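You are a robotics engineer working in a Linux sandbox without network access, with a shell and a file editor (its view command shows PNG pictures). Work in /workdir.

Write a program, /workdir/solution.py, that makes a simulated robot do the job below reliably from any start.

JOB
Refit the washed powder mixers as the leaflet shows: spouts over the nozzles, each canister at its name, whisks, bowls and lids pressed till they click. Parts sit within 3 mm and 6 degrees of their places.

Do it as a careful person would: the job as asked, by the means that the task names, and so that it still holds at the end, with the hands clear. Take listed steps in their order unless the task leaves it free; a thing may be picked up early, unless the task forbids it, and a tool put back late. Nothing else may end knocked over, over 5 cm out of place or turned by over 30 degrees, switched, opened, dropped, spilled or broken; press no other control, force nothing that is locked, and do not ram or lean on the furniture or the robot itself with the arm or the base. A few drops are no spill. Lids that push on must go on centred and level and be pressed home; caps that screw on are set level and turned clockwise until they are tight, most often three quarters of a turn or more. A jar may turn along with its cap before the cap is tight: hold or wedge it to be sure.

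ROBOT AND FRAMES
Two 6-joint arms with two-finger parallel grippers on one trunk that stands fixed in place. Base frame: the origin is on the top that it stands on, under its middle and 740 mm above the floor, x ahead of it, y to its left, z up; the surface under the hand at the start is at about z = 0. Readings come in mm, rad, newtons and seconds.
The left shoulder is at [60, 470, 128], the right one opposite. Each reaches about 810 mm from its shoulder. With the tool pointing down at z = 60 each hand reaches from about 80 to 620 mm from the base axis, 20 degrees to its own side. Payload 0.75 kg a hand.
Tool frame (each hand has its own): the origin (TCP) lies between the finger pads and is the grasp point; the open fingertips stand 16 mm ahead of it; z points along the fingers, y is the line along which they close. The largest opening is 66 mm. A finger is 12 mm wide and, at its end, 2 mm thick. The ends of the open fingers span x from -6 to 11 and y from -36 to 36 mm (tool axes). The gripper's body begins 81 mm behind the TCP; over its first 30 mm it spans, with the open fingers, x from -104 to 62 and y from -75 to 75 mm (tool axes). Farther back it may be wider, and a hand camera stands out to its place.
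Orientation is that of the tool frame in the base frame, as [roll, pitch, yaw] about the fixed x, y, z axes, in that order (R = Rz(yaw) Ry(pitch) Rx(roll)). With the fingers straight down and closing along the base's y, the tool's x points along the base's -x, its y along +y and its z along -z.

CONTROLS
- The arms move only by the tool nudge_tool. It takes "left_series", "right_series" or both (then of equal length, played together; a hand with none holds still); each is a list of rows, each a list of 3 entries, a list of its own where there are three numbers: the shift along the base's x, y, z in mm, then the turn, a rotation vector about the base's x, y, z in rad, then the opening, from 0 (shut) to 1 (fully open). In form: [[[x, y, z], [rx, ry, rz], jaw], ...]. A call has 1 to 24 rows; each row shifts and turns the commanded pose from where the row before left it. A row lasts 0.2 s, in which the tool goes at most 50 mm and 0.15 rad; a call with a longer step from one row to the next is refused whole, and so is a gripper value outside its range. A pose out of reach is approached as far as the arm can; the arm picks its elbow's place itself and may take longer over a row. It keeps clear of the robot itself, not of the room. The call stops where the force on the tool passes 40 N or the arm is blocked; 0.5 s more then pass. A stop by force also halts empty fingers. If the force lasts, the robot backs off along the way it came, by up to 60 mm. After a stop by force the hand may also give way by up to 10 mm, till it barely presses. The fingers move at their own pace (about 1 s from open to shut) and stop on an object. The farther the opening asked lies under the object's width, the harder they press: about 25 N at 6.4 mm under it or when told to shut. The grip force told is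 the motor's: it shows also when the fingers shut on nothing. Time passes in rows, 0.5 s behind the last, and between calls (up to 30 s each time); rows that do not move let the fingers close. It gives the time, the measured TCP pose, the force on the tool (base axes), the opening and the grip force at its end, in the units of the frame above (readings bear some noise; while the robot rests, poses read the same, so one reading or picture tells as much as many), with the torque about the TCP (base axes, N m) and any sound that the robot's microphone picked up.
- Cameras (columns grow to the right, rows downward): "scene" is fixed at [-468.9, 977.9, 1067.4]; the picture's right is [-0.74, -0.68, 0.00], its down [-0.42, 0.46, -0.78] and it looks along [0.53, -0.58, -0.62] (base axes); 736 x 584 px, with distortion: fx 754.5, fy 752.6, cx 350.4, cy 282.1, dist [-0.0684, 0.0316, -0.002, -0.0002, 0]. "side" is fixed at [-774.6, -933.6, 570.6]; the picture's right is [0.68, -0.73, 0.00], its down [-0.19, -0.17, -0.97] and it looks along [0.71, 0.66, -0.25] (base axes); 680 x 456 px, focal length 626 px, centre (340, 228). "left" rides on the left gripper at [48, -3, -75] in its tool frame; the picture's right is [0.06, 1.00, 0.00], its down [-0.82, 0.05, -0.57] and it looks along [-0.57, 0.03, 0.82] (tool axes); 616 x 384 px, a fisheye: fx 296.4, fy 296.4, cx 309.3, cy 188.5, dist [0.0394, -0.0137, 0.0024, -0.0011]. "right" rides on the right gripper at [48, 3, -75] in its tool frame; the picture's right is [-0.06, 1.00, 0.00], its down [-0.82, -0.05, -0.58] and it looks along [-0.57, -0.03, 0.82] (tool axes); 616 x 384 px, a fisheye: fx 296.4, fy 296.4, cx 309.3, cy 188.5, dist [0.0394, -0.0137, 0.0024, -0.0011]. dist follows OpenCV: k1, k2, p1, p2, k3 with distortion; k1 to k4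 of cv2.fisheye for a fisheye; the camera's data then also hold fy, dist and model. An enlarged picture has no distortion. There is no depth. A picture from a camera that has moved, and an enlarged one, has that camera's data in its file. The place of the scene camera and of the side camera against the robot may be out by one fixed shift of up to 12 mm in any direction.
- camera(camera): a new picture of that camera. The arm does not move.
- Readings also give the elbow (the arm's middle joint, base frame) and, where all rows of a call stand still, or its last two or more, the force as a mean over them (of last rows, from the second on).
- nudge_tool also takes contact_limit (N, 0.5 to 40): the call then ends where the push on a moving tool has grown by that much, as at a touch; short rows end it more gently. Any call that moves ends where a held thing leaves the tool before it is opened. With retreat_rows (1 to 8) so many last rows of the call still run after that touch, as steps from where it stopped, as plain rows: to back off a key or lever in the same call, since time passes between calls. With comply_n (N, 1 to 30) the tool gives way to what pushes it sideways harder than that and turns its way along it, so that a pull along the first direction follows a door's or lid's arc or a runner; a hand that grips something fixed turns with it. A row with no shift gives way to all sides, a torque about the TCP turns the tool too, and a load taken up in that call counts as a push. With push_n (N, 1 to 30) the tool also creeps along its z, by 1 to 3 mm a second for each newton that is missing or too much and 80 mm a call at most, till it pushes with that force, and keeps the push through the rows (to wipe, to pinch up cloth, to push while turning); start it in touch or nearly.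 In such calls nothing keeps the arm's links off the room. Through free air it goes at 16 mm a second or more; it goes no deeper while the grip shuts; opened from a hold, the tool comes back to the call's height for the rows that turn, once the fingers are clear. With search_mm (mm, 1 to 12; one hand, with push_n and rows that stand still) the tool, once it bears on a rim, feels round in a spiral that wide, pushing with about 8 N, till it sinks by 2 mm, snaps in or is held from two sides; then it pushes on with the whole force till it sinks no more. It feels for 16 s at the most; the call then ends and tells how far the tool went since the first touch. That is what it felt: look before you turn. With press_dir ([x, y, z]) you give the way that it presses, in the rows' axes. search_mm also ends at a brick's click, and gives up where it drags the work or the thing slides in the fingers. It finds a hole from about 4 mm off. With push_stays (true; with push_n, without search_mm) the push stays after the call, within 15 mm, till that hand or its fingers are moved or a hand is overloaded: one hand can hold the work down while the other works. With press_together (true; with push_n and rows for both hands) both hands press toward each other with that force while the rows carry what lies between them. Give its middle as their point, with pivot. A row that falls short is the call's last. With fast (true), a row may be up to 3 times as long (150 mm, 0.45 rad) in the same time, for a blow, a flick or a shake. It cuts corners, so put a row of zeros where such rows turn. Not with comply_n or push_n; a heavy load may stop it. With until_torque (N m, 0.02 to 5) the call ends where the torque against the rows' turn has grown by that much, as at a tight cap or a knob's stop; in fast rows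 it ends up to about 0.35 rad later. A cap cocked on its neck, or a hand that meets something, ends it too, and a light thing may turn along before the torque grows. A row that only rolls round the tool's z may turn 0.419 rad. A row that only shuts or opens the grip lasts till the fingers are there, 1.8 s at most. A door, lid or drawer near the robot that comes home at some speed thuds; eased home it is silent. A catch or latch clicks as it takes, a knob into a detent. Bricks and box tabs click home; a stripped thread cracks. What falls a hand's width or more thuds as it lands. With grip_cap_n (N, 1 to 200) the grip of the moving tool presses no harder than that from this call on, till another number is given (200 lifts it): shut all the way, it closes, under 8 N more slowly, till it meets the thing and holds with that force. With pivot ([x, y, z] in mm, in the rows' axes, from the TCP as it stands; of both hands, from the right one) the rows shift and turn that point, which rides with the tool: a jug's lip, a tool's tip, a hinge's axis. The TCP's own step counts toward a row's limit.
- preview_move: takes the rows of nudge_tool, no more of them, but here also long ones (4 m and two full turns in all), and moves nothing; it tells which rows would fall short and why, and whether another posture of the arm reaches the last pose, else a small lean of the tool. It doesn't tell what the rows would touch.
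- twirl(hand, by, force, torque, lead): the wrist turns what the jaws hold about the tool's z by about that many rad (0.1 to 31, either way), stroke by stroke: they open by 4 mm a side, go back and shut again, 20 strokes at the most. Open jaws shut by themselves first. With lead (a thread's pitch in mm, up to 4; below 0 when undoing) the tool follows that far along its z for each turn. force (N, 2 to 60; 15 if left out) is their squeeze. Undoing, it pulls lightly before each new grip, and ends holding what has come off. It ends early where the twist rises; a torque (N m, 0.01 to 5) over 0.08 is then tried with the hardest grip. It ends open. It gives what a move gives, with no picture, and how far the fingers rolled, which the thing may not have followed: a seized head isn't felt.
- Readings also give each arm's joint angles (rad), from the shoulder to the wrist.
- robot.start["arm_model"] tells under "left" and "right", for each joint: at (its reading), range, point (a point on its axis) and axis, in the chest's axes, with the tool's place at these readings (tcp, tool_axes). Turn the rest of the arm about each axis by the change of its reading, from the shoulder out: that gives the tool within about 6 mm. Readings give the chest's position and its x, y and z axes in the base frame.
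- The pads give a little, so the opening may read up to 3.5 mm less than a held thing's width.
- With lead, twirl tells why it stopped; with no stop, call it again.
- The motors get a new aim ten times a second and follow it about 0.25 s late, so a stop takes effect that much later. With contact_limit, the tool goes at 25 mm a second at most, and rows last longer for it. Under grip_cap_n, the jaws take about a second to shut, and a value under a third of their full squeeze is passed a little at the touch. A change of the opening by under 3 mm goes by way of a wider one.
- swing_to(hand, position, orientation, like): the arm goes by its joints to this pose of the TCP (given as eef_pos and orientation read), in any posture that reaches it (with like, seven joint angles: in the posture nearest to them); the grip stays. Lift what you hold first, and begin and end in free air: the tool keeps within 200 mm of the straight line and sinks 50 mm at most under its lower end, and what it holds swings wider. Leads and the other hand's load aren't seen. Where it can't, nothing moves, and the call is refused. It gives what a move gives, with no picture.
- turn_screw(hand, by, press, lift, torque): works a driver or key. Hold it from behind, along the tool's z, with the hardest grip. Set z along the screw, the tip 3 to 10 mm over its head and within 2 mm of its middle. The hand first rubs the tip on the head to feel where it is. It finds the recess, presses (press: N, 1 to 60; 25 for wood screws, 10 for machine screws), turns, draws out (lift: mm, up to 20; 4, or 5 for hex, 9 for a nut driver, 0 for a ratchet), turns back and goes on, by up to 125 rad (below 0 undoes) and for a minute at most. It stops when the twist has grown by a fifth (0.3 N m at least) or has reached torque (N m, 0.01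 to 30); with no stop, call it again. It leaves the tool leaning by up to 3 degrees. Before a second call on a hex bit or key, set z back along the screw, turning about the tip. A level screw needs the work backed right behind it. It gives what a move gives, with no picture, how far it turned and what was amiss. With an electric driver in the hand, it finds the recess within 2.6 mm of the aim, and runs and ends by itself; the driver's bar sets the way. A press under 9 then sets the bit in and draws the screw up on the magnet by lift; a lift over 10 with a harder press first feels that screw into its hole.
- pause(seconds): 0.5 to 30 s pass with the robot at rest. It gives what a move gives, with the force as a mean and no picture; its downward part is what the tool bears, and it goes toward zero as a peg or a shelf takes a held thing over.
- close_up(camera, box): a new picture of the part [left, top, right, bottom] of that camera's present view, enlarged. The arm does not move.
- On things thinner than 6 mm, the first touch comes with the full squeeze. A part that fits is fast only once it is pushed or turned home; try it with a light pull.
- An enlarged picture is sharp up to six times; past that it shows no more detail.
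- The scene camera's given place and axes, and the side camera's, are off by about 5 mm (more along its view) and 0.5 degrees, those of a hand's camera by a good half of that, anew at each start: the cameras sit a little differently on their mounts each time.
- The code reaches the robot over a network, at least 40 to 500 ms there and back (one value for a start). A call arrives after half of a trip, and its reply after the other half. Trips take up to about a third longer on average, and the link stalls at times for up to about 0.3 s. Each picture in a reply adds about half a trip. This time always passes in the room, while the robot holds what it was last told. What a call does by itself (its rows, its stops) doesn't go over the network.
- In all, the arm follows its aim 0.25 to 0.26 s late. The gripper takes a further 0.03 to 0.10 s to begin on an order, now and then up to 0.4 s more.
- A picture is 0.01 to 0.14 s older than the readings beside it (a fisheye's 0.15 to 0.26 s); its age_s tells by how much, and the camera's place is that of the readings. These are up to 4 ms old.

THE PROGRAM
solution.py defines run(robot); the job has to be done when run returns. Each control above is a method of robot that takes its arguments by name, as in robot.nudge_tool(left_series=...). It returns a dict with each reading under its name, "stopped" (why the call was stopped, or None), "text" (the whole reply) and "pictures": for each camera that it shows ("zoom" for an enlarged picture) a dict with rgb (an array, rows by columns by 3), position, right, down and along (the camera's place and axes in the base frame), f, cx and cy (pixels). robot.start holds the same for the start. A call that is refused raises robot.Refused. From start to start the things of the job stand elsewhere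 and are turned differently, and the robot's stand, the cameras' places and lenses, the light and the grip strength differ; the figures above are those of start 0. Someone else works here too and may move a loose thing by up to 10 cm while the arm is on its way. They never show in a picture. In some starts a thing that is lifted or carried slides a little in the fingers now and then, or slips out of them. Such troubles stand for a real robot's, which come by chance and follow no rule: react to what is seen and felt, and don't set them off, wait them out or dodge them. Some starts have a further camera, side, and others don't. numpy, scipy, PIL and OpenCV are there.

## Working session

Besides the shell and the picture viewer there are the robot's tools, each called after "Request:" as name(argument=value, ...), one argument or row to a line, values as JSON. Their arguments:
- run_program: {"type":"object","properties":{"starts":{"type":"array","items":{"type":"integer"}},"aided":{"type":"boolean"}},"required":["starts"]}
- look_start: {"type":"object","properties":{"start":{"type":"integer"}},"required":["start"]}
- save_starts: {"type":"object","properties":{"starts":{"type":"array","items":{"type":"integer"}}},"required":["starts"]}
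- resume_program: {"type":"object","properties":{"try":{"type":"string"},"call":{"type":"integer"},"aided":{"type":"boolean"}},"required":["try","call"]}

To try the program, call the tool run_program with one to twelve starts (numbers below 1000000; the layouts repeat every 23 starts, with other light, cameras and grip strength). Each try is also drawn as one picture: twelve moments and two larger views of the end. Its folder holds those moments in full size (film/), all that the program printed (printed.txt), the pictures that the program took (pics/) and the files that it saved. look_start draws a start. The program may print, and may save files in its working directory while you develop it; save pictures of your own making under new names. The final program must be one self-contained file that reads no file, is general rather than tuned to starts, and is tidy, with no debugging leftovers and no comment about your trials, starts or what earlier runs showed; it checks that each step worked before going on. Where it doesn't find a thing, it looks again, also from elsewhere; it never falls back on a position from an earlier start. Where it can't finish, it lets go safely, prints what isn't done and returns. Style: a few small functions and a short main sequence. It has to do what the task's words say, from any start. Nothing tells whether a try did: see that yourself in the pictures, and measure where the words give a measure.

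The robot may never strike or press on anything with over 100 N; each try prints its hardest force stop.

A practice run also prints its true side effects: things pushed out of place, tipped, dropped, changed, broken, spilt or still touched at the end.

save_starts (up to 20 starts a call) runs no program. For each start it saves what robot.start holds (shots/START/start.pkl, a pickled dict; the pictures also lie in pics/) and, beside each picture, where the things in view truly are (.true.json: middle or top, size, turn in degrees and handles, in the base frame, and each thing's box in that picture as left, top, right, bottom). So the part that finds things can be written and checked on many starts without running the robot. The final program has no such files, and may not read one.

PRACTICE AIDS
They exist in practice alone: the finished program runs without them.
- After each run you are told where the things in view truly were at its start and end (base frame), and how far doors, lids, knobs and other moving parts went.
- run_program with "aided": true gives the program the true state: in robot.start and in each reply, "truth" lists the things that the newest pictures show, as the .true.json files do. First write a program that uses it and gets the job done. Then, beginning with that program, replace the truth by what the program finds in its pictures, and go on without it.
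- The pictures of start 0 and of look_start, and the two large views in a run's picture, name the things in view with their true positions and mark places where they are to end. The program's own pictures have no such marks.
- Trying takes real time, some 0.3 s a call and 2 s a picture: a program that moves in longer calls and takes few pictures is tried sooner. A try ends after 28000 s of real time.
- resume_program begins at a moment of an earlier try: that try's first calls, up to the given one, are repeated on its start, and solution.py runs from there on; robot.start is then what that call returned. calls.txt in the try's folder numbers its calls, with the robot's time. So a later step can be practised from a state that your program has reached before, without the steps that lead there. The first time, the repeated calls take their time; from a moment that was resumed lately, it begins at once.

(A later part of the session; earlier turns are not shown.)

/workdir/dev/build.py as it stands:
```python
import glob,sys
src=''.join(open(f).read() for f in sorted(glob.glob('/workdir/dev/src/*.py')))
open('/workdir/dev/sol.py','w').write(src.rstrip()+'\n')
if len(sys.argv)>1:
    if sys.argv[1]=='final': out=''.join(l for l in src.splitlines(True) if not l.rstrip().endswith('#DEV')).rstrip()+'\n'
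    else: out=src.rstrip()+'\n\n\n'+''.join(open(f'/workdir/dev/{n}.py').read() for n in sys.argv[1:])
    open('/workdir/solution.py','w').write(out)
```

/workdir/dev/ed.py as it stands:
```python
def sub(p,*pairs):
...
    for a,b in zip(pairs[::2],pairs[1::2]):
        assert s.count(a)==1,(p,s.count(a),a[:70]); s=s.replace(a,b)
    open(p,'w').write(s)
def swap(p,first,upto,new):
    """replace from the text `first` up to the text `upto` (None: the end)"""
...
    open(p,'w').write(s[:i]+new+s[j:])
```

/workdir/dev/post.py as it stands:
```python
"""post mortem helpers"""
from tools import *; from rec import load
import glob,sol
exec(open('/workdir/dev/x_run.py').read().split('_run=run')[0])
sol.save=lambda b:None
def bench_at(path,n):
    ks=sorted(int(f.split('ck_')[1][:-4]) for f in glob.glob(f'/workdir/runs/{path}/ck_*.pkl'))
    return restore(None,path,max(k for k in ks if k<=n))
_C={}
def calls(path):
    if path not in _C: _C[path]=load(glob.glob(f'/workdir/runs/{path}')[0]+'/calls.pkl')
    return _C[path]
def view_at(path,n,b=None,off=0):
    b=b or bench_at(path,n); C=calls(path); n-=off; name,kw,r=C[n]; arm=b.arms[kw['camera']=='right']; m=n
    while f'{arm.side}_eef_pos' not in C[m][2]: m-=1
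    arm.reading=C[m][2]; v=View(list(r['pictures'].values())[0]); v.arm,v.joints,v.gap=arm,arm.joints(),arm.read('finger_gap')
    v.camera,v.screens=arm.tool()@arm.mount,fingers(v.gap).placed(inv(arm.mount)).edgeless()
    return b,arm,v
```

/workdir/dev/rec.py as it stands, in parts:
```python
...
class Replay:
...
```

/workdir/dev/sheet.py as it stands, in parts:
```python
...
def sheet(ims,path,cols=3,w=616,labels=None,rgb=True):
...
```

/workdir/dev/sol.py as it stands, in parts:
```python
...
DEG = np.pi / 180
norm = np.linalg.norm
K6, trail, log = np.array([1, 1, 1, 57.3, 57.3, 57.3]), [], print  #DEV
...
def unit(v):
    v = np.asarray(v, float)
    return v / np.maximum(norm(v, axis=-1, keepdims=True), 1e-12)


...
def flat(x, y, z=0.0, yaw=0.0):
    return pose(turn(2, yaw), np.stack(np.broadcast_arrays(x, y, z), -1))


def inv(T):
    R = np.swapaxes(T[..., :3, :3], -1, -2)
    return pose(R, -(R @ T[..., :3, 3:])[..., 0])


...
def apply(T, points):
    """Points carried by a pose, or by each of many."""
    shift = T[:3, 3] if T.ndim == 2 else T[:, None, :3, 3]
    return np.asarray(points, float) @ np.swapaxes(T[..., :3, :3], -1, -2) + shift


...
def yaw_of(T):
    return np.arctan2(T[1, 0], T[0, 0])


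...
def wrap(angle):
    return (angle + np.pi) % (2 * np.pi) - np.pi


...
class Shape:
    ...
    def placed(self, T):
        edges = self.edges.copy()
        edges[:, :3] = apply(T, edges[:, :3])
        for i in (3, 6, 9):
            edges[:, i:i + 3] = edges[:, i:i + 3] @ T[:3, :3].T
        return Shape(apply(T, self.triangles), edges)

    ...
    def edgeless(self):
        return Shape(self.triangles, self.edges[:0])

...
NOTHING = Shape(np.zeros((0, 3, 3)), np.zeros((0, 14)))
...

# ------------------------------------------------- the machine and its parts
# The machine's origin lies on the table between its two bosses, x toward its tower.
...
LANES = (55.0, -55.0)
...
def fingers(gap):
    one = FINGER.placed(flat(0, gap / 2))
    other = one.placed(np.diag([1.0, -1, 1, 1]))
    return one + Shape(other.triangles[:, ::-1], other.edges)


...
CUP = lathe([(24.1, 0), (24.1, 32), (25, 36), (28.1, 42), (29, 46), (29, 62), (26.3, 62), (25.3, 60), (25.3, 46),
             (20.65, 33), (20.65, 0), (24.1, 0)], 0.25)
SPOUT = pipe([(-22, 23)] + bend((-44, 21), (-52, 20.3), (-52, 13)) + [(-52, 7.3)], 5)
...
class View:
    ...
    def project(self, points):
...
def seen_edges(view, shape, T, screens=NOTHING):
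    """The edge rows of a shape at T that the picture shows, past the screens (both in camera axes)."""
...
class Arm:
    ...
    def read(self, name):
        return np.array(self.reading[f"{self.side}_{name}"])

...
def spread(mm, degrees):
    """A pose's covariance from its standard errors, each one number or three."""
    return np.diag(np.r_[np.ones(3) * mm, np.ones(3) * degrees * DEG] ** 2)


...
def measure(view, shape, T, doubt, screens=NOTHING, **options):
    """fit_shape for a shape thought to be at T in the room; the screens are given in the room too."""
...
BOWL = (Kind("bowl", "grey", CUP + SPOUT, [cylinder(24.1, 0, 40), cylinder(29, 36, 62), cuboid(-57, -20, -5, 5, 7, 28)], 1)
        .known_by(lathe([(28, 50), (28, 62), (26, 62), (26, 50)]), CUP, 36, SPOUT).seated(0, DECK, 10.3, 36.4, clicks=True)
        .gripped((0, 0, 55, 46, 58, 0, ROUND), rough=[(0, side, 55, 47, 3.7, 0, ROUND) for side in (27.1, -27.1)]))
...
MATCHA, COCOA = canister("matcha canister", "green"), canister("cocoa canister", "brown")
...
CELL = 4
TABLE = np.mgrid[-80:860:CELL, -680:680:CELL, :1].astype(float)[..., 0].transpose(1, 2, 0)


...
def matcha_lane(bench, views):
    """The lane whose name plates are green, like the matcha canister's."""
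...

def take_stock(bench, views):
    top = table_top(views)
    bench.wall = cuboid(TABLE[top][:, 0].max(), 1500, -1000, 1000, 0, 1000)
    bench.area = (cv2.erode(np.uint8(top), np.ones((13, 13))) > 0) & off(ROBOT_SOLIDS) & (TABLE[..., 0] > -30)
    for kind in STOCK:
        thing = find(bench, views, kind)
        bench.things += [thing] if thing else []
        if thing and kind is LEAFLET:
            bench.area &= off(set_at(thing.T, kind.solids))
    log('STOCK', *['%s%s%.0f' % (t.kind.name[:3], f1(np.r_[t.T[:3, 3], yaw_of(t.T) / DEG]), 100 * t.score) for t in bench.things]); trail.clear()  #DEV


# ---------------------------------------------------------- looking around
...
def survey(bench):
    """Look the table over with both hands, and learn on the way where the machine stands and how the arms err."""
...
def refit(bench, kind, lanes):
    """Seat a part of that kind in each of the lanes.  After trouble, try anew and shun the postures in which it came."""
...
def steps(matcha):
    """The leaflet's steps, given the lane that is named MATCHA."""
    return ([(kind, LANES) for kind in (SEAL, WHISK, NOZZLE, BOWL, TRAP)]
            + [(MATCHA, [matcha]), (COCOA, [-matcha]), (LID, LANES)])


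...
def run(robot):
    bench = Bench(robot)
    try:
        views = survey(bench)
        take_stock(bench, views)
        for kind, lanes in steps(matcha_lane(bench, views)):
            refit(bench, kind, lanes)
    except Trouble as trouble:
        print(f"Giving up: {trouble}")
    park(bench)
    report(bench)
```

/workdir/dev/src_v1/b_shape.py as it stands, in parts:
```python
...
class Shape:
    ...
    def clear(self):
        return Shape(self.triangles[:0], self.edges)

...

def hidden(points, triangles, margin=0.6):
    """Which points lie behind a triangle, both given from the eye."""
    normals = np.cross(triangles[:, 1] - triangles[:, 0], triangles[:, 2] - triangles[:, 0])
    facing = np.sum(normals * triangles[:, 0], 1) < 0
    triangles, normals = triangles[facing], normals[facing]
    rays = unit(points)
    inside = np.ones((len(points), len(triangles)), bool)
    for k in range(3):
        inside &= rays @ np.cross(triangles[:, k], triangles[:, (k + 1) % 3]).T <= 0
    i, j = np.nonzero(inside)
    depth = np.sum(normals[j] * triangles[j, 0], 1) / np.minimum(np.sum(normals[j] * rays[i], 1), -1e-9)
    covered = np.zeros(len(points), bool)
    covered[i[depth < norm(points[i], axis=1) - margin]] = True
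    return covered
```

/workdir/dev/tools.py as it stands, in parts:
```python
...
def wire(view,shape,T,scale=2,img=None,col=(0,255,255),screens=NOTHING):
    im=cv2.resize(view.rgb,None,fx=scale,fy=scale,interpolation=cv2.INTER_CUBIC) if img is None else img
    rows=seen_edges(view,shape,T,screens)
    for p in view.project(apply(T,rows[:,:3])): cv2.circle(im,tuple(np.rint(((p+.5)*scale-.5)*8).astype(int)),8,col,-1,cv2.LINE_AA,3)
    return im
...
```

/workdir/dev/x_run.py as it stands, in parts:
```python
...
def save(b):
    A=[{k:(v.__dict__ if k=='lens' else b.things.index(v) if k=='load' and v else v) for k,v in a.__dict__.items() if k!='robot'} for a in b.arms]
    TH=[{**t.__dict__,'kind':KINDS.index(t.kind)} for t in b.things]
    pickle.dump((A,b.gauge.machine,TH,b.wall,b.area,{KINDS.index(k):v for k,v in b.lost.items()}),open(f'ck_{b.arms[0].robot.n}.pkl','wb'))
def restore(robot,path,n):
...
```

```bash
cd /workdir; export OMP_NUM_THREADS=1 OPENBLAS_NUM_THREADS=1; cat dev/ed.py; cat > /tmp/e1.py <<'E'
from ed import *
swap('b_shape','def hidden(','# ------------------------------------------------- the machine' if False else None,'') if False else None
s=open('dev/src/b_shape.py').read()
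i=s.index('def hidden(')
s=s[:i]+'''def hidden(points, triangles, margin=0.6, batch=100):
    """Which points lie behind a triangle, both given from the eye."""
    normals = np.cross(triangles[:, 1] - triangles[:, 0], triangles[:, 2] - triangles[:, 0])
    heights = np.sum(normals * triangles[:, 0], 1)
    triangles, normals, heights = triangles[heights < 0], normals[heights < 0], heights[heights < 0]
    sides = np.cross(triangles, np.roll(triangles, -1, 1)).transpose(1, 2, 0)
    rays, covered = unit(points), np.zeros(len(points), bool)
    for first in range(0, len(points), batch):
        i, j = np.nonzero(np.all(rays[first:first + batch] @ sides <= 0, 0))
        depth = heights[j] / np.minimum(np.sum(normals[j] * rays[first + i], 1), -1e-9)
        covered[first + i[depth < norm(points[first + i], axis=1) - margin]] = True
    return covered


'''
s=s.replace('''.transpose(1, 2, 0)
    rays''','''.transpose(1, 2, 0).copy()
    rays''')
open('dev/src/b_shape.py','w').write(s)
sub('n_main','''        views = survey(bench)
        take_stock(bench, views)
        for kind, lanes in steps(matcha_lane(bench, views)):
''','''        matcha = take_stock(bench, survey(bench))
        for kind, lanes in steps(matcha):
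''')
sub('l_find','''def take_stock(bench, views):
''','''def take_stock(bench, views):
    """Note the table's extent and everything on it, and tell which lane is named MATCHA."""
''','''100 * t.score) for t in bench.things]); trail.clear()  #DEV
''','''100 * t.score) for t in bench.things]); trail.clear()  #DEV
    return matcha_lane(bench, views)
''')
E
PYTHONPATH=$PYTHONPATH:dev python3 /tmp/e1.py && python3 dev/build.py && python3 -u dev/t29.py 025_start58 2>&1 | tail -12
```

```text
def sub(p,*pairs):
    p='/workdir/dev/src/'+p.replace('.py','')+'.py'; s=open(p).read()
    for a,b in zip(pairs[::2],pairs[1::2]):
        assert s.count(a)==1,(p,s.count(a),a[:70]); s=s.replace(a,b)
    open(p,'w').write(s)
def swap(p,first,upto,new):
    """replace from the text `first` up to the text `upto` (None: the end)"""
    p='/workdir/dev/src/'+p.replace('.py','')+'.py'; s=open(p).read(); i=s.index(first); j=s.index(upto,i+1) if upto else len(s)
    open(p,'w').write(s[:i]+new+s[j:])
0 nudge_tool peak 129 cur 129
3 camera peak 151 cur 133
15 nudge_tool peak 162 cur 152
21 camera peak 178 cur 160
35 nudge_tool peak 291 cur 214
eof
cpu 61.260000436 peak 291
```

```bash
cd /workdir; grep -n -E "TAKE bowl|TAKE steam" runs/025_start55/log.txt; awk '/TAKE bowl/{f=1} /TAKE steam/{f=0} f' runs/025_start55/log.txt | grep -E "TAKE|spout|held|CHECK|see|HEARD|Trying" | cut -c1-150
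```

```text
162:TAKE bowl right call 191 cost 0.0 lean 0 width 58 direct True
192:TAKE bowl right call 216 cost 0.6 lean 20 width 58 direct True
222:TAKE steam trap left call 242 cost 0.0 lean 0 width 58.0 direct True
247:TAKE steam trap right call 268 cost 5.3 lean 40 width 58.0 direct True
TAKE bowl right call 191 cost 0.0 lean 0 width 58 direct True
  see bowl 193 sup 0.77 337 [0.0 0.8 -0.9 0.0 -0.4 -0.2]
  spout sup 0.91 40 turn -0.0
  see bowl 195 sup 0.77 326 [0.3 0.5 -0.1 0.2 -0.6 -0.1]
  spout sup 0.90 34 turn -0.0
  held 199 sup 0.69 329 [0.2 -0.0 0.8 0.1 -0.2 -0.1] 2 gap 57.0
  spout sup 0.82 40 turn -0.0
  held 201 sup 0.69 307 [-0.3 -0.0 -0.1 -0.1 0.2 0.1] 2 gap 57.0
  spout sup 0.83 19 turn 0.0
  held 205 sup 0.69 307 [0.0 -0.1 0.5 -0.1 0.1 -0.2] 2 gap 57.0
  spout sup 0.83 20 turn -0.0
    HEARD 212 snap
  CHECK bowl 216 sup 0.77 [-0.4 0.2 -0.8 0.1 0.5 0.2]
  spout sup 0.93 40 turn -0.0
TAKE bowl right call 216 cost 0.6 lean 20 width 58 direct True
  see bowl 218 sup 0.65 325 [-0.3 0.3 -0.7 0.1 -0.2 -0.9]
  spout sup 0.94 15 turn -0.0
  see bowl 221 sup 0.62 310 [0.2 0.2 0.2 -0.1 -0.2 -0.2]
  spout sup 0.94 25 turn 0.0
  held 226 sup 0.66 273 [-0.2 -0.0 -0.1 -0.1 0.4 0.5] 2 gap 56.4
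  spout sup 0.30 15 turn -16.3
  held 228 sup 0.63 297 [2.5 0.7 -1.3 1.1 -4.4 1.7] 2 gap 56.2
  spout sup 0.63 14 turn -17.3
  held 231 sup 0.59 298 [0.1 0.2 -0.2 0.4 0.2 -0.8] 6 gap 56.2
  spout sup 0.38 15 turn 0.3
    HEARD 238 snap
  CHECK bowl 242 sup 0.74 [-0.3 0.1 -0.5 0.2 0.1 -0.8]
  spout sup 0.27 17 turn -20.2
```

```bash
cd /workdir; cat dev/show.py dev/tools.py | head -70; rm -f pics/a.png; python3 dev/show.py 025_start55 218,221,226,228,231,242 400 3
```

```text
from tools import *; from rec import load
import glob
run=glob.glob(f'runs/{sys.argv[1]}*')[0]; C=load(run+'/calls.pkl'); ims=[]; lab=[]
for n in map(int,sys.argv[2].split(',')):
    while not C[n][2].get('pictures'): n+=1
    p=list(C[n][2]['pictures'].values())[0]; ims.append((255*(p['rgb']/255.)**.7).astype(np.uint8)); lab.append(n)
sheet(ims,'pics/a.png',cols=min(len(ims),int(sys.argv[4]) if len(sys.argv)>4 else 4),w=int(sys.argv[3]) if len(sys.argv)>3 else 380,labels=lab)
import sys,pickle; sys.path.insert(0,'/workdir/dev')
from sol import *; from sheet import sheet
np.set_printoptions(precision=2,suppress=True,linewidth=170)
def draw(view,fit,scale=2,img=None):
    im=cv2.resize(view.rgb,None,fx=scale,fy=scale,interpolation=cv2.INTER_CUBIC) if img is None else img
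    if img is None: im=(255*(im/255.)**.7).astype(np.uint8)
    if fit.count:
        px=view.project(apply(fit.T,fit.rows[:,:3]))
        for p,v in zip(px,fit.vote):
            cv2.circle(im,tuple(np.rint(((p+.5)*scale-.5)*8).astype(int)),20,(0,255,0) if v>.5 else (255,255,0) if v>.15 else (255,0,255),-1,cv2.LINE_AA,3)
    return im
def wire(view,shape,T,scale=2,img=None,col=(0,255,255),screens=NOTHING):
    im=cv2.resize(view.rgb,None,fx=scale,fy=scale,interpolation=cv2.INTER_CUBIC) if img is None else img
    rows=seen_edges(view,shape,T,screens)
    for p in view.project(apply(T,rows[:,:3])): cv2.circle(im,tuple(np.rint(((p+.5)*scale-.5)*8).astype(int)),8,col,-1,cv2.LINE_AA,3)
    return im
def fit_dims(build,P,free,views,Ts,screens=None,iters=4,spreads=None,stages=(6,3),sig=1.5):
    """joint fit of dimensions and poses"""
    P=dict(P); Ts=list(Ts); P0=dict(P)
    for it in range(iters):
        S=build(**P); S.edges=np.c_[S.edges,np.arange(len(S.edges))]
        dS=[(build(**{**P,k:P[k]+1e-4}).edges[:,:3]-S.edges[:,:3])/1e-4 for k in free]
        H=np.eye(len(free))/sig**2; g=np.array([P0[k]-P[k] for k in free])/sig**2; fits=[]
        for i,v in enumerate(views):
            sp=spreads[i] if spreads else spread(5,3)
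            f=fit_shape(v,S,Ts[i],sp,screens[i] if screens else NOTHING,stages=stages); fits.append(f); Ts[i]=f.T
            if not f.count: continue
            J=pixel_jacobian(v,f.rows,f.T,f.normals); idx=f.rows[:,14].astype(int)
            K=np.stack([np.sum(J[:,:3]*(d[idx]@f.T[:3,:3].T),1) for d in dS],1)
            A=J.T@(J*f.w[:,None])+np.linalg.inv(sp); B=J.T@(K*f.w[:,None])
            H+=K.T@(K*f.w[:,None])-B.T@np.linalg.solve(A,B); g+=K.T@(f.w*f.miss)-B.T@np.linalg.solve(A,J.T@(f.w*f.miss))
        d=np.linalg.solve(H,g)
        for k,x in zip(free,d): P[k]+=x
    sd=np.sqrt(np.diag(np.linalg.inv(H)))
    print('  '.join(f'{k}={P[k]:.2f}({s:.2f})' for k,s in zip(free,sd))); print('support',[round(float(f.support),2) for f in fits])
    return P,Ts,fits
```

View /workdir/pics/a.png

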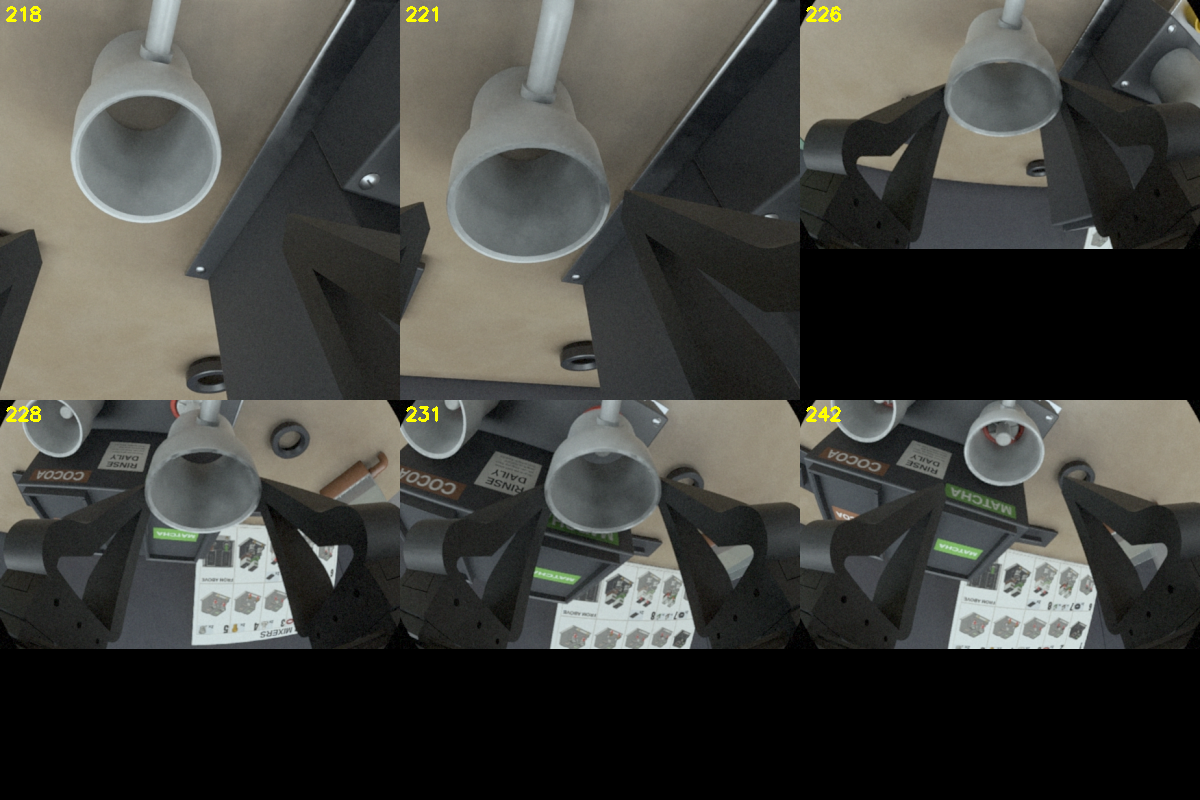

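```bash
cd /workdir; export OMP_NUM_THREADS=1 OPENBLAS_NUM_THREADS=1; cat > dev/t30.py <<'E'
# replay with hooks: draw spout fits
from tools import *; import sol,sys
from rec import Replay,End
from post import restore
run,ck=sys.argv[1],int(sys.argv[2]); want=list(map(int,sys.argv[3].split(',')))
r=Replay('runs/'+run); b=restore(r,run,ck); ims=[]; lab=[]
_h=sol.headed
def h(view,kind,fit,screens=NOTHING):
    if r.n in want:
        sc=screens+CUP.edgeless().placed(fit.T)
        fs=[measure(view,SPOUT,fit.T@flat(0,0,0,y*DEG),spread(0.2,(0.3,0.3,3)),sc,stages=(6,4,3)) for y in range(-24,25,4)]
        print(r.n,[(round(wrap(yaw_of(f.T)-yaw_of(fit.T))/DEG),round(f.support,2),f.count) for f in fs])
        im=wire(view,CUP+SPOUT,inv(view.camera)@fit.T,4,screens=view.screens)
        c=view.project(apply(inv(view.camera)@fit.T,[(-15,0,35)]))[0]*4; x,y=int(max(0,c[0]-350)),int(max(0,c[1]-300))
        ims.append(im[y:y+600,x:x+700]); lab.append(r.n)
    return _h(view,kind,fit,screens)
sol.headed=h; sol.log=lambda *a:None
try: sol.refit(b,BOWL,LANES)
except End as e: print(e)
sheet(ims,'pics/a.png',cols=2,w=600,labels=lab)
E
rm -f pics/a.png; python3 dev/t30.py 025_start55 216 226,228,231,242
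```

```text
226 [(-25, np.float64(0.08), 18), (-17, np.float64(0.28), 15), (-16, np.float64(0.3), 15), (-13, np.float64(0.24), 14), (-10, np.float64(0.16), 12), (-4, np.float64(0.21), 12), (0, 0.0, 0), (4, 0.0, 0), (8, 0.0, 0), (12, 0.0, 0), (16, 0.0, 0), (20, 0.0, 0), (24, 0.0, 0)]
228 [(-25, np.float64(0.12), 17), (-17, np.float64(0.63), 14), (-17, np.float64(0.62), 14), (-12, np.float64(0.36), 12), (-8, np.float64(0.32), 12), (-4, 0.0, 0), (0, 0.0, 0), (4, 0.0, 0), (8, 0.0, 0), (12, 0.0, 0), (16, 0.0, 0), (20, 0.0, 0), (24, 0.0, 0)]
231 [(-25, np.float64(0.17), 34), (-17, np.float64(0.31), 26), (-17, np.float64(0.29), 26), (-12, np.float64(0.22), 20), (-7, np.float64(0.17), 18), (-1, np.float64(0.29), 15), (0, np.float64(0.38), 15), (2, np.float64(0.21), 13), (6, np.float64(0.22), 12), (12, 0.0, 0), (16, 0.0, 0), (20, 0.0, 0), (24, 0.0, 0)]
242 [(-23, np.float64(0.18), 20), (-20, np.float64(0.27), 17), (-16, np.float64(0.17), 15), (-12, 0.0, 0), (-8, 0.0, 0), (-4, 0.0, 0), (0, 0.0, 0), (4, 0.0, 0), (8, 0.0, 0), (12, 0.0, 0), (16, 0.0, 0), (20, 0.0, 0), (24, 0.0, 0)]
```

View /workdir/pics/a.png

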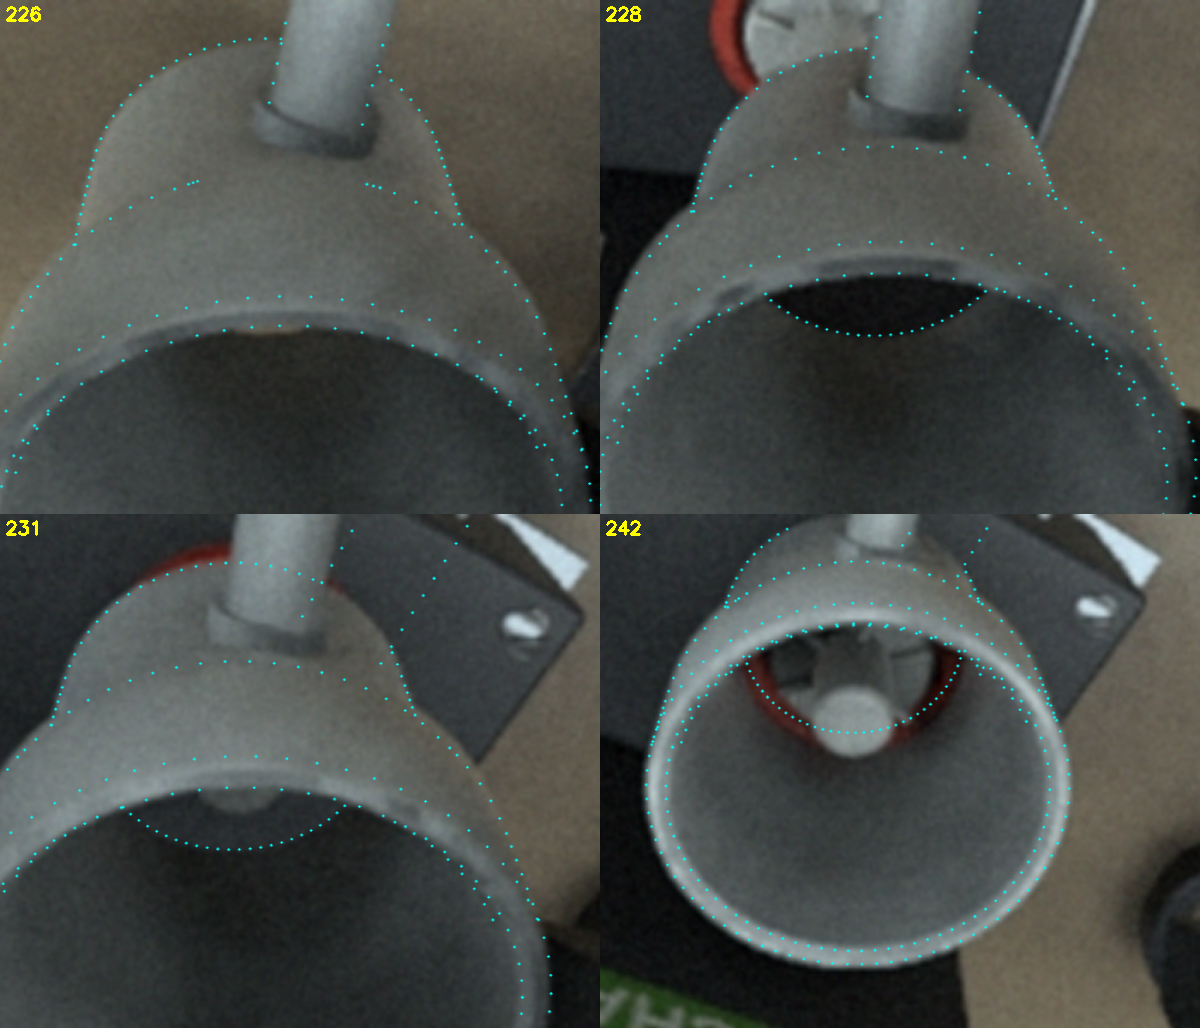

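```bash
cd /workdir; export OMP_NUM_THREADS=1 OPENBLAS_NUM_THREADS=1; grep -h -A1 "^  held" runs/02[3-5]_start*/log.txt | grep spout | awk '{ if ($3>0.62) {t=$6<0?-$6:$6; b=t<1?0:t<2?1:t<4?2:t<8?4:8; h[b]++} else low++ } END {for (k in h) print k, h[k]; print "low", low}'; grep -h -A1 "^  see" runs/02[3-5]_start*/log.txt | grep spout | awk '{ if ($3>0.62) {t=$6<0?-$6:$6; b=t<1?0:t<2?1:t<4?2:t<8?4:8; h[b]++} else low++ } END {for (k in h) print "see", k, h[k]; print "see low", low}';  grep -h -A1 "^  CHECK" runs/02[3-5]_start*/log.txt | grep spout | tr -d '\n' | sed 's/spout sup//g; s/turn//g' | cut -c1-900; echo; cat > dev/t31.py <<'E'
from post import *
b=bench_at('025_start55',216); arm=b.arms[1]; g=BOWL.grasps
sc=fingers(57).placed(inv(arm.mount)).edgeless()
n=[]
for H in g.held:
    T=inv(H@arm.mount); n.append(len(seen_edges(arm.lens,SPOUT,T,sc+CUP.edgeless().placed(T))))
n=np.array(n).reshape(24,13)
print('lean',list(range(-60,61,10)))
for h in range(24): print('%4d'%(h*15),' '.join('%3d'%v for v in n[h]),'  %.2f'%g.held[h*13+6,0,0])
E
python3 dev/t31.py
```

```text
0 76
8 1
low 18
see 0 63
see 8 1
see low 6
   0.94 41  -0.0   0.94 43  -0.0   0.95 40  -0.0   0.88 45  0.0   0.84 45  0.1   0.94 40  -0.0   0.87 40  -0.0   0.93 40  -0.0   0.27 17  -20.2   0.92 42  -0.0   0.93 36  -0.0   0.91 40  0.0   0.88 40  -0.0   0.95 40  0.0   0.90 47  0.1   0.97 40  0.0   0.92 43  -0.0   0.00 0  -24.0   0.91 40  -0.0   0.00 0  -24.0   0.92 42  -0.0   0.00 0  -24.0   0.91 43  -0.0   0.90 40  0.0

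lean [-60, -50, -40, -30, -20, -10, 0, 10, 20, 30, 40, 50, 60]
   0   0   0   4  20  26  27  19  14  10   8   6   8   9   -1.00
  15   0   0   8  20  26  34  19  15  11   9   7   7   8   -0.97
  30   0   0  10  20  26  39  25  19  15  11   9   9  12   -0.87
  45   0   5  18  26  31  36  40  31  24  19  16  15  17   -0.71
  60   0   8  19  27  31  34  37  42  45  35  29  27  27   -0.50
  75   1   0   4  14  29  32  35  41  43  45  49  40  37   -0.26
  90   6   2   0   0  14  21  33  36  40  44  46  47  48   -0.00
 105  17  12   4   2   0   0  11  23  34  38  42  45  45   0.26
 120  30  28  25  13   8   3   0   0  14  28  33  36  39   0.50
 135  42  39  35  24  25  13   0   0   0   0   9  16  22   0.71
 150  42  40  37  25  24   8   0   0   0   0   0   0   0   0.87
 165  44  42  32  26  18   0   0   0   0   0   0   0   0   0.97
 180  42  40  32  24  16   0   0   0   0   0   0   0   0   1.00
 195  46  42  37  24  16   0   0   0   0   0   0   0   0   0.97
 210  43  40  37  24  17   4   0   0   0   0   0   0   0   0.87
 225  42  39  34  29  23   9   0   0   0   0   3  12  17   0.71
 240  32  30  25  19   9   2   0   0  13  24  31  34  37   0.50
 255  19  14   7   2   0   0   8  21  34  37  42  45  45   0.26
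 270   7   2   0   0  10  19  31  35  39  44  46  47  47   0.00
 285   1   0   2  12  27  31  36  40  43  45  49  48  48   -0.26
 300   0   5  18  20  30  33  37  41  43  46  39  38  38   -0.50
 315   0   0  12  20  31  36  40  41  32  24  22  23  25   -0.71
 330   0   0   8  20  32  37  31  24  18  14  13  13  15   -0.87
 345   0   0   4  20  26  33  22  16  12  10   8   9  12   -0.97
```

```bash
cd /workdir; for f in runs/02[3-5]_start*/log.txt; do grep -B1 "^  spout" $f | grep -v "^--" | paste - - | awk -v f=$(basename $(dirname $f)) '{for(i=1;i<=NF;i++) if($i=="spout"){s=$(i+2);c=$(i+3);t=$(i+5)}; if (s<0.8|| t>3|| t<-3) print f,$1,$2,$3,"|",s,c,t}'; done | awk '{printf "%s; ", $0} END {print ""}' | sed 's/_start/s/g'
```

```text
024s37 held 220 sup | 0.75 45 0.0; 024s37 see bowl 239 | 0.18 12 -9.1; 024s37 held 243 sup | 0.00 0 -24.0; 024s37 held 245 sup | 0.00 0 -24.0; 024s37 held 262 sup | 0.66 44 0.0; 025s52 see bowl 254 | 0.11 13 -18.6; 025s52 held 258 sup | 0.00 0 -24.0; 025s52 held 260 sup | 0.00 0 -24.0; 025s52 held 278 sup | 0.69 40 0.0; 025s54 see bowl 290 | 0.16 23 23.1; 025s54 held 294 sup | 0.00 0 -24.0; 025s54 held 296 sup | 0.00 0 -24.0; 025s54 held 311 sup | 0.70 36 -0.0; 025s55 held 226 sup | 0.30 15 -16.3; 025s55 held 228 sup | 0.63 14 -17.3; 025s55 held 231 sup | 0.38 15 0.3; 025s55 CHECK bowl 242 | 0.27 17 -20.2; 025s58 held 220 sup | 0.76 45 -0.0; 025s58 held 222 sup | 0.78 17 0.0; 025s59 see bowl 224 | 0.63 36 -13.7; 025s59 held 232 sup | 0.69 23 -0.0; 025s59 held 246 sup | 0.67 40 0.0; 025s60 held 202 sup | 0.77 42 0.0; 025s60 see bowl 218 | 0.10 15 -11.6; 025s60 held 222 sup | 0.00 0 -24.0; 025s60 held 224 sup | 0.00 0 -24.0; 025s60 held 238 sup | 0.70 32 0.1; 025s60 held 241 sup | 0.79 33 -0.0; 025s62 see bowl 221 | 0.78 26 0.1; 025s62 held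 225 sup | 0.65 19 0.1; 025s62 held 241 sup | 0.64 42 0.1; 025s62 held 243 sup | 0.74 42 -0.0; 025s62 held 245 sup | 0.79 24 0.1; 025s65 held 198 sup | 0.79 39 -0.0; 025s65 held 221 sup | 0.26 15 -18.4; 025s65 held 223 sup | 0.57 13 -13.2; 025s65 held 227 sup | 0.33 15 -16.9; 025s65 CHECK bowl 238 | 0.00 0 -24.0; 025s67 see bowl 235 | 0.11 15 15.6; 025s67 held 239 sup | 0.00 0 -24.0; 025s67 held 241 sup | 0.00 0 -24.0; 025s67 see bowl 251 | 0.79 42 -0.0; 025s67 held 276 sup | 0.73 37 -0.1; 025s67 CHECK bowl 302 | 0.00 0 -24.0; 025s68 held 214 sup | 0.78 39 0.0; 025s68 held 243 sup | 0.78 38 0.0; 025s68 held 246 sup | 0.19 17 -10.1; 025s68 CHECK bowl 256 | 0.00 0 -24.0; 025s72 held 208 sup | 0.76 45 0.0; 025s72 held 212 sup | 0.79 21 -0.0; 025s72 see bowl 226 | 0.00 0 -24.0; 025s72 held 230 sup | 0.00 0 -24.0; 025s72 held 232 sup | 0.00 0 -24.0; 025s72 see bowl 242 | 0.79 39 0.0; 025s72 held 249 sup | 0.66 43 0.0; 
```

```bash
cd /workdir; export OMP_NUM_THREADS=1 OPENBLAS_NUM_THREADS=1; awk '/TAKE bowl/{f=1} f' runs/025_start59/log.txt | grep -v settle | sed -n '22,60p' | cut -c1-140; ls runs/025_start59/ck_*|tr '\n' ' '
```

```text
   push28 [0.1 1.0 -0.7 0.5 -0.6 0.1] F [1.6 2.9 4.9] gap 57.0
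   open [-0.4 -1.0 -0.9 0.1 -0.5 0.3] F [-1.5 -3.0 0.2] gap 66.0
  mach sup 0.77 1313 [-0.4 0.1 -0.4 0.0 -0.1 -0.0]
  CHECK bowl 222 sup 0.75 [-0.6 -0.0 -0.7 -0.2 0.6 -0.2]
  spout sup 0.91 40 turn 0.0
TAKE bowl right call 222 cost 0.1 lean 10 width 58 direct False
  see bowl 224 sup 0.57 346 [-1.7 3.3 -0.2 -0.0 0.3 4.3]
  spout sup 0.63 36 turn -13.7
  see bowl 226 sup 0.59 336 [-0.3 0.2 0.5 -0.0 -0.9 -0.5]
  spout sup 0.89 30 turn -0.1
  gap 56.4 25.7 [0.1 0.0 -0.8 0.2 0.1 -0.2]
  held 230 sup 0.64 328 [-0.2 0.3 0.6 0.3 -0.3 -0.2] 2 gap 56.4
  spout sup 0.93 24 turn -0.1
  stopover cost 0.1
  turn cost 0.0
  held 232 sup 0.62 327 [-0.3 0.8 -1.6 1.1 0.7 0.1] 6 gap 56.4
  spout sup 0.69 23 turn -0.0
   set down [-0.8 1.6 -0.2 0.5 -0.0 0.3] F [-0.1 -0.6 7.6] gap 56.4
   open [-0.1 -0.2 -0.5 0.1 -0.1 0.4] F [0.4 0.1 1.6] gap 66.0
TAKE bowl left call 237 cost 0.1 lean 0 width 58 direct True
  see bowl 240 sup 0.72 343 [3.3 -3.2 -1.3 -0.4 -0.2 -0.4]
  spout sup 0.88 43 turn 0.0
  see bowl 242 sup 0.68 326 [-0.2 0.1 0.2 -0.2 -0.0 -0.1]
  spout sup 0.93 30 turn 0.0
  gap 57.0 25.3 [-1.1 -0.4 1.2 0.2 0.4 0.3]
  held 246 sup 0.73 327 [-1.0 -0.9 -0.1 -1.1 1.3 0.3] 2 gap 57.0
  spout sup 0.67 40 turn 0.0
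  turn cost 0.0
    STOP 247 stopped in row 18 (left hand): the held thing left the tool; the commanded pose is now the measured one
Trying again: the hand was stopped on its way: stopped in row 18 (left hand): the held thing left the tool; the commanded pose is now the me
  LOOKED FOR bowl ('[70.3 -34.3 -1.6]', '[0.0 0.0 1.0]', np.float64(0.15156783217549888))
TAKE bowl left call 257 cost 0.3 lean 0 width 58 direct True
  see bowl 259 sup 0.28 337 [-5.9 -2.0 -3.1 -0.3 0.2 -0.8]
Trying again: the bowl is not where it was
  LOOKED FOR bowl None
Trying again: a bowl cannot be found
  LOOKED FOR bowl None
Trying again: a bowl cannot be found
  LOOKED FOR bowl None
runs/025_start59/ck_108.pkl runs/025_start59/ck_125.pkl runs/025_start59/ck_151.pkl runs/025_start59/ck_178.pkl runs/025_start59/ck_201.pkl runs/025_start59/ck_222.pkl runs/025_start59/ck_237.pkl runs/025_start59/ck_247.pkl runs/025_start59/ck_259.pkl runs/025_start59/ck_302.pkl runs/025_start59/ck_336.pkl runs/025_start59/ck_36.pkl runs/025_start59/ck_371.pkl runs/025_start59/ck_411.pkl runs/025_start59/ck_458.pkl runs/025_start59/ck_502.pkl runs/025_start59/ck_537.pkl runs/025_start59/ck_55.pkl runs/025_start59/ck_78.pkl 
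```

```bash
cd /workdir; export OMP_NUM_THREADS=1 OPENBLAS_NUM_THREADS=1; grep -n -A6 "held thing left" runs/025_start52/log.txt | cut -c1-130; rm -f pics/a.png; python3 dev/show.py 025_start59 250,252,254,256,259,262 500 3; cp pics/a.png pics/b.png;  python3 dev/show.py 025_start52 280,282,284,286,288,290 500 3; python3 - <<'E'
from PIL import Image
a=Image.open('/workdir/pics/b.png'); b=Image.open('/workdir/pics/a.png'); print(a.size,b.size)
im=Image.new('RGB',(a.width,a.height+b.height)); im.paste(a,(0,0)); im.paste(b,(0,a.height)); im.save('/workdir/pics/a.png')
E
```

```text
267:    STOP 279 stopped in row 8 (left hand): the held thing left the tool; the commanded pose is now the measured one
268:Trying again: the hand was stopped on its way: stopped in row 8 (left hand): the held thing left the tool; the commanded pose 
269-  LOOKED FOR bowl None
270-Trying again: a bowl cannot be found
271-  LOOKED FOR bowl None
272-Trying again: a bowl cannot be found
273-  LOOKED FOR bowl None
274-Trying again: a bowl cannot be found
(1500, 1000) (1500, 622)
```

View /workdir/pics/a.png

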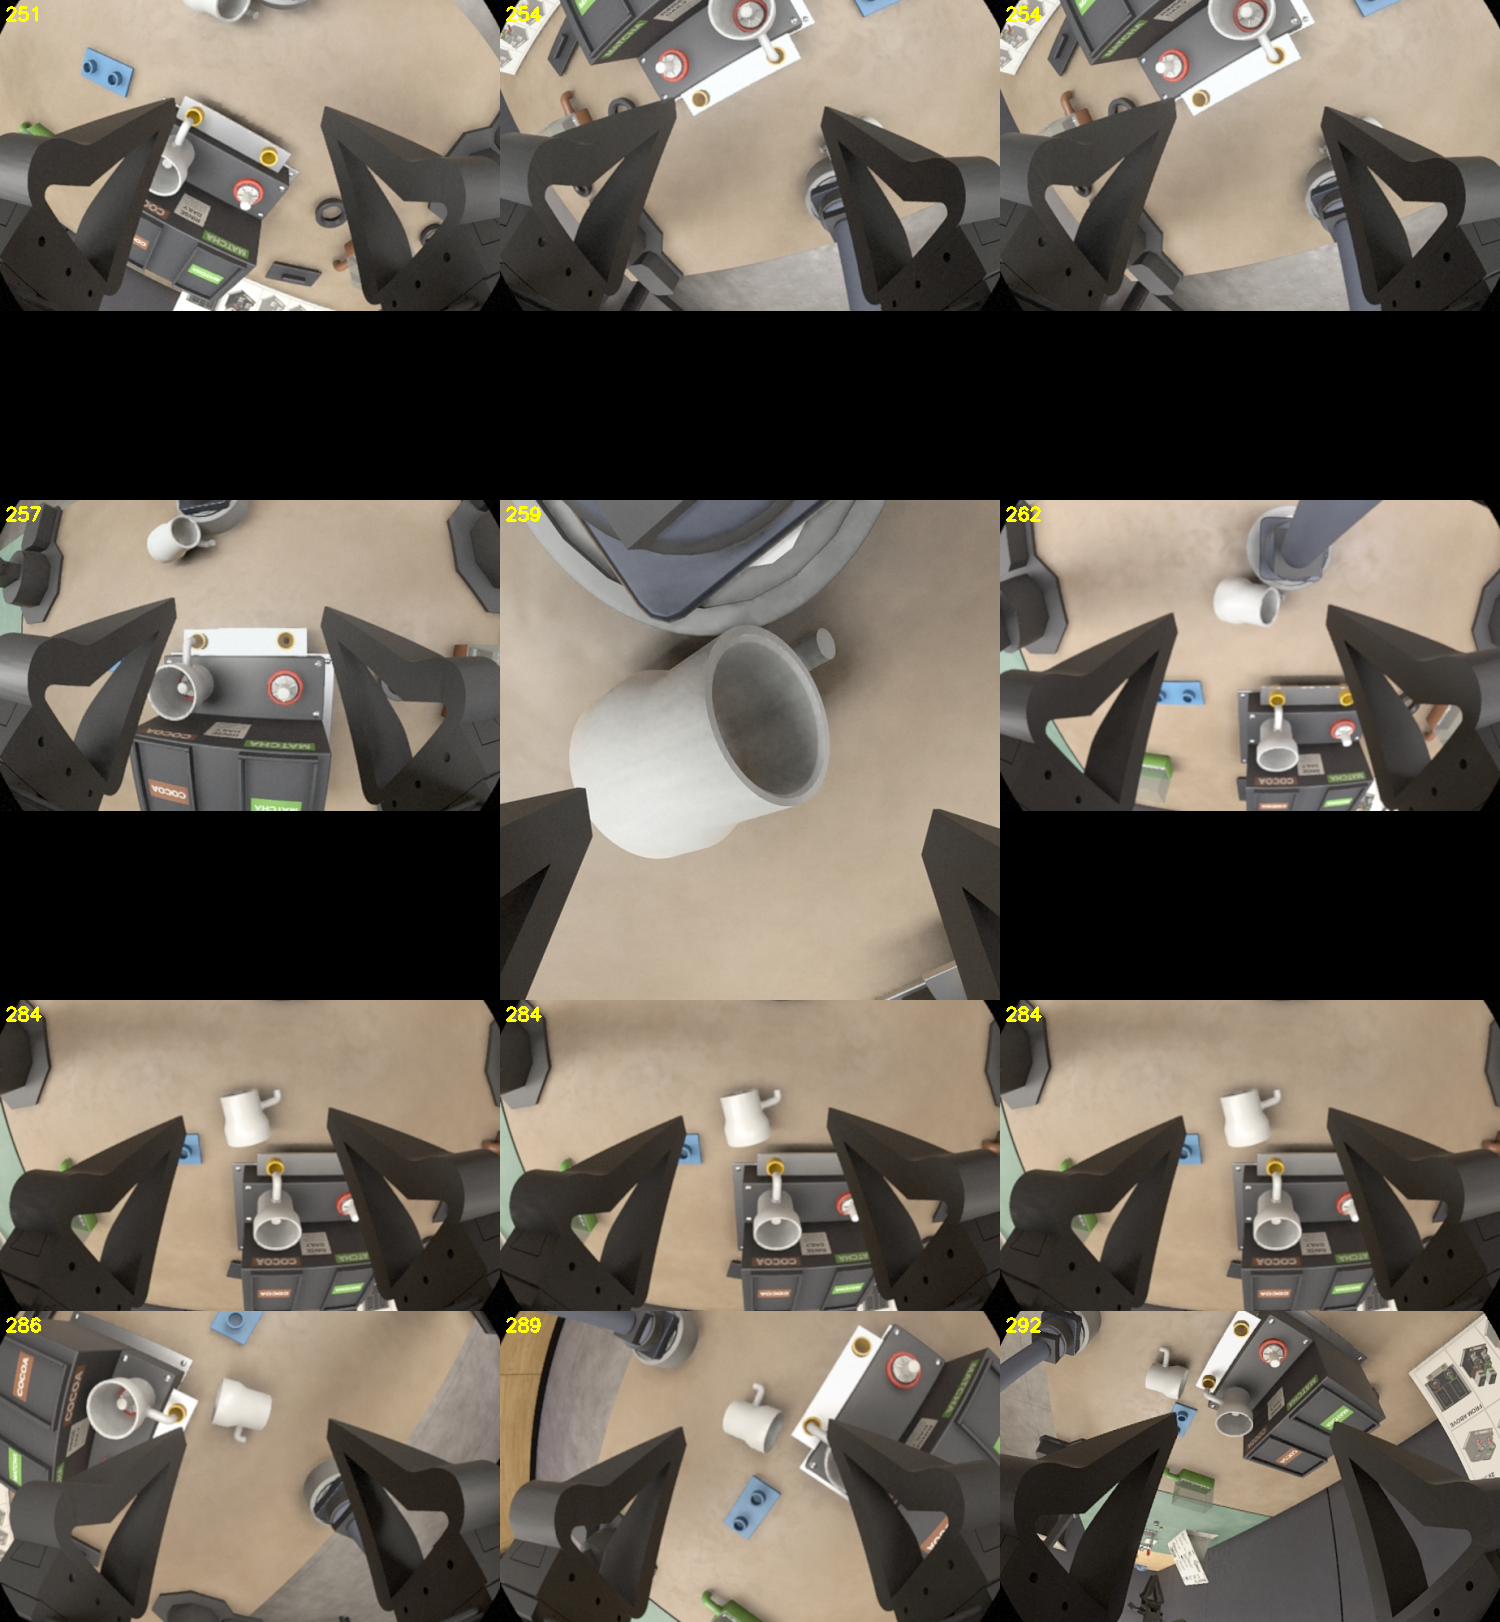

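```bash
cd /workdir; for f in runs/02[1-5]_start*/log.txt; do awk -v f=$(basename $(dirname $f)) '/^TAKE/{k=$2" "$3; n++; d=$NF} /held thing left/&&/STOP/{printf "%s take#%d %s direct=%s call %s row %s -> ", f,n,k,d,$2,$6; w=1} w&&/LOOKED FOR|CHECK/{print substr($0,1,90); w=0} END{if(w)print "?"}' $f; done; echo; grep -c "^TAKE" runs/025_start*/log.txt | sed 's/.*start//; s/.log.txt//' | tr '\n' ' '; grep -h "not in the fingers\|did not come up" runs/02[1-5]_start*/log.txt | sort | uniq -c
```

```text
022_start27 take#1 seal left direct=True call 45 row 20 ->   LOOKED FOR seal ('[233.4 -73.0 -0.1]', '[-0.0 0.0 1.0]', np.float64(0.267311033581907))
022_start27 take#15 cocoa canister direct=True call 365 row 12 ->   LOOKED FOR cocoa canister ('[215.5 326.8 -3.1]', '[-0.0 0.0 1.0]', np.float64(0.27222114
022_start28 take#3 seal right direct=True call 93 row 10 ->   LOOKED FOR seal ('[347.7 -80.0 -0.1]', '[-0.0 0.0 1.0]', np.float64(0.27875462538710105)
022_start31 take#13 matcha canister direct=True call 354 row 10 ->   LOOKED FOR matcha canister ('[286.4 289.0 -0.1]', '[-0.0 -0.0 1.0]', np.float64(0.169386
022_start39 take#14 nozzle right direct=True call 250 row 9 ->   LOOKED FOR nozzle ('[183.9 -297.3 0.2]', '[-0.0 0.0 1.0]', np.float64(0.4326598265795837
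022_start45 take#14 cocoa canister direct=True call 383 row 1 ->   LOOKED FOR cocoa canister ('[329.0 514.5 -1.2]', '[-0.0 0.0 1.0]', np.float64(0.21342335
022_start45 take#19 lid right direct=True call 518 row 1 ->   LOOKED FOR lid ('[425.5 -193.5 2.2]', '[0.0 -0.0 1.0]', np.float64(0.5253311413265395))
022_start49 take#17 matcha canister direct=True call 414 row 23 ->   LOOKED FOR matcha canister ('[326.1 170.7 0.4]', '[-0.0 0.0 1.0]', np.float64(0.15564308
024_start37 take#14 lid left direct=True call 397 row 11 ->   LOOKED FOR lid ('[352.4 220.3 -0.4]', '[-0.0 0.0 1.0]', np.float64(0.6404366499853267))
025_start52 take#10 bowl left direct=True call 279 row 8 ->   LOOKED FOR bowl None
025_start59 take#10 bowl left direct=True call 247 row 18 ->   LOOKED FOR bowl ('[70.3 -34.3 -1.6]', '[0.0 0.0 1.0]', np.float64(0.15156783217549888))
025_start60 take#2 seal left direct=True call 73 row 7 ->   CHECK seal 77 sup 0.78 [0.1 -0.3 0.7 -0.1 0.6 -0.5]
025_start65 take#2 seal left direct=True call 68 row 9 ->   CHECK seal 72 sup 0.92 [0.1 0.5 0.8 1.0 -1.7 -0.1]
025_start67 take#10 bowl left direct=True call 254 row 13 ->   LOOKED FOR bowl ('[127.7 -79.4 -0.2]', '[0.0 -0.0 1.0]', np.float64(0.5554782582574004))

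47:17 52:10 54:20 55:16 58:15 59:14 60:18 62:18 65:15 67:22 68:21 72:19       1 Trying again: the bowl did not come up
      1 Trying again: the cocoa canister did not come up
      1 Trying again: the lid is not in the fingers
      1 Trying again: the matcha canister is not in the fingers
      2 Trying again: the nozzle did not come up
      1 Trying again: the seal did not come up
      1 Trying again: the seal is not in the fingers
      1 Trying again: the whisk did not come up
```

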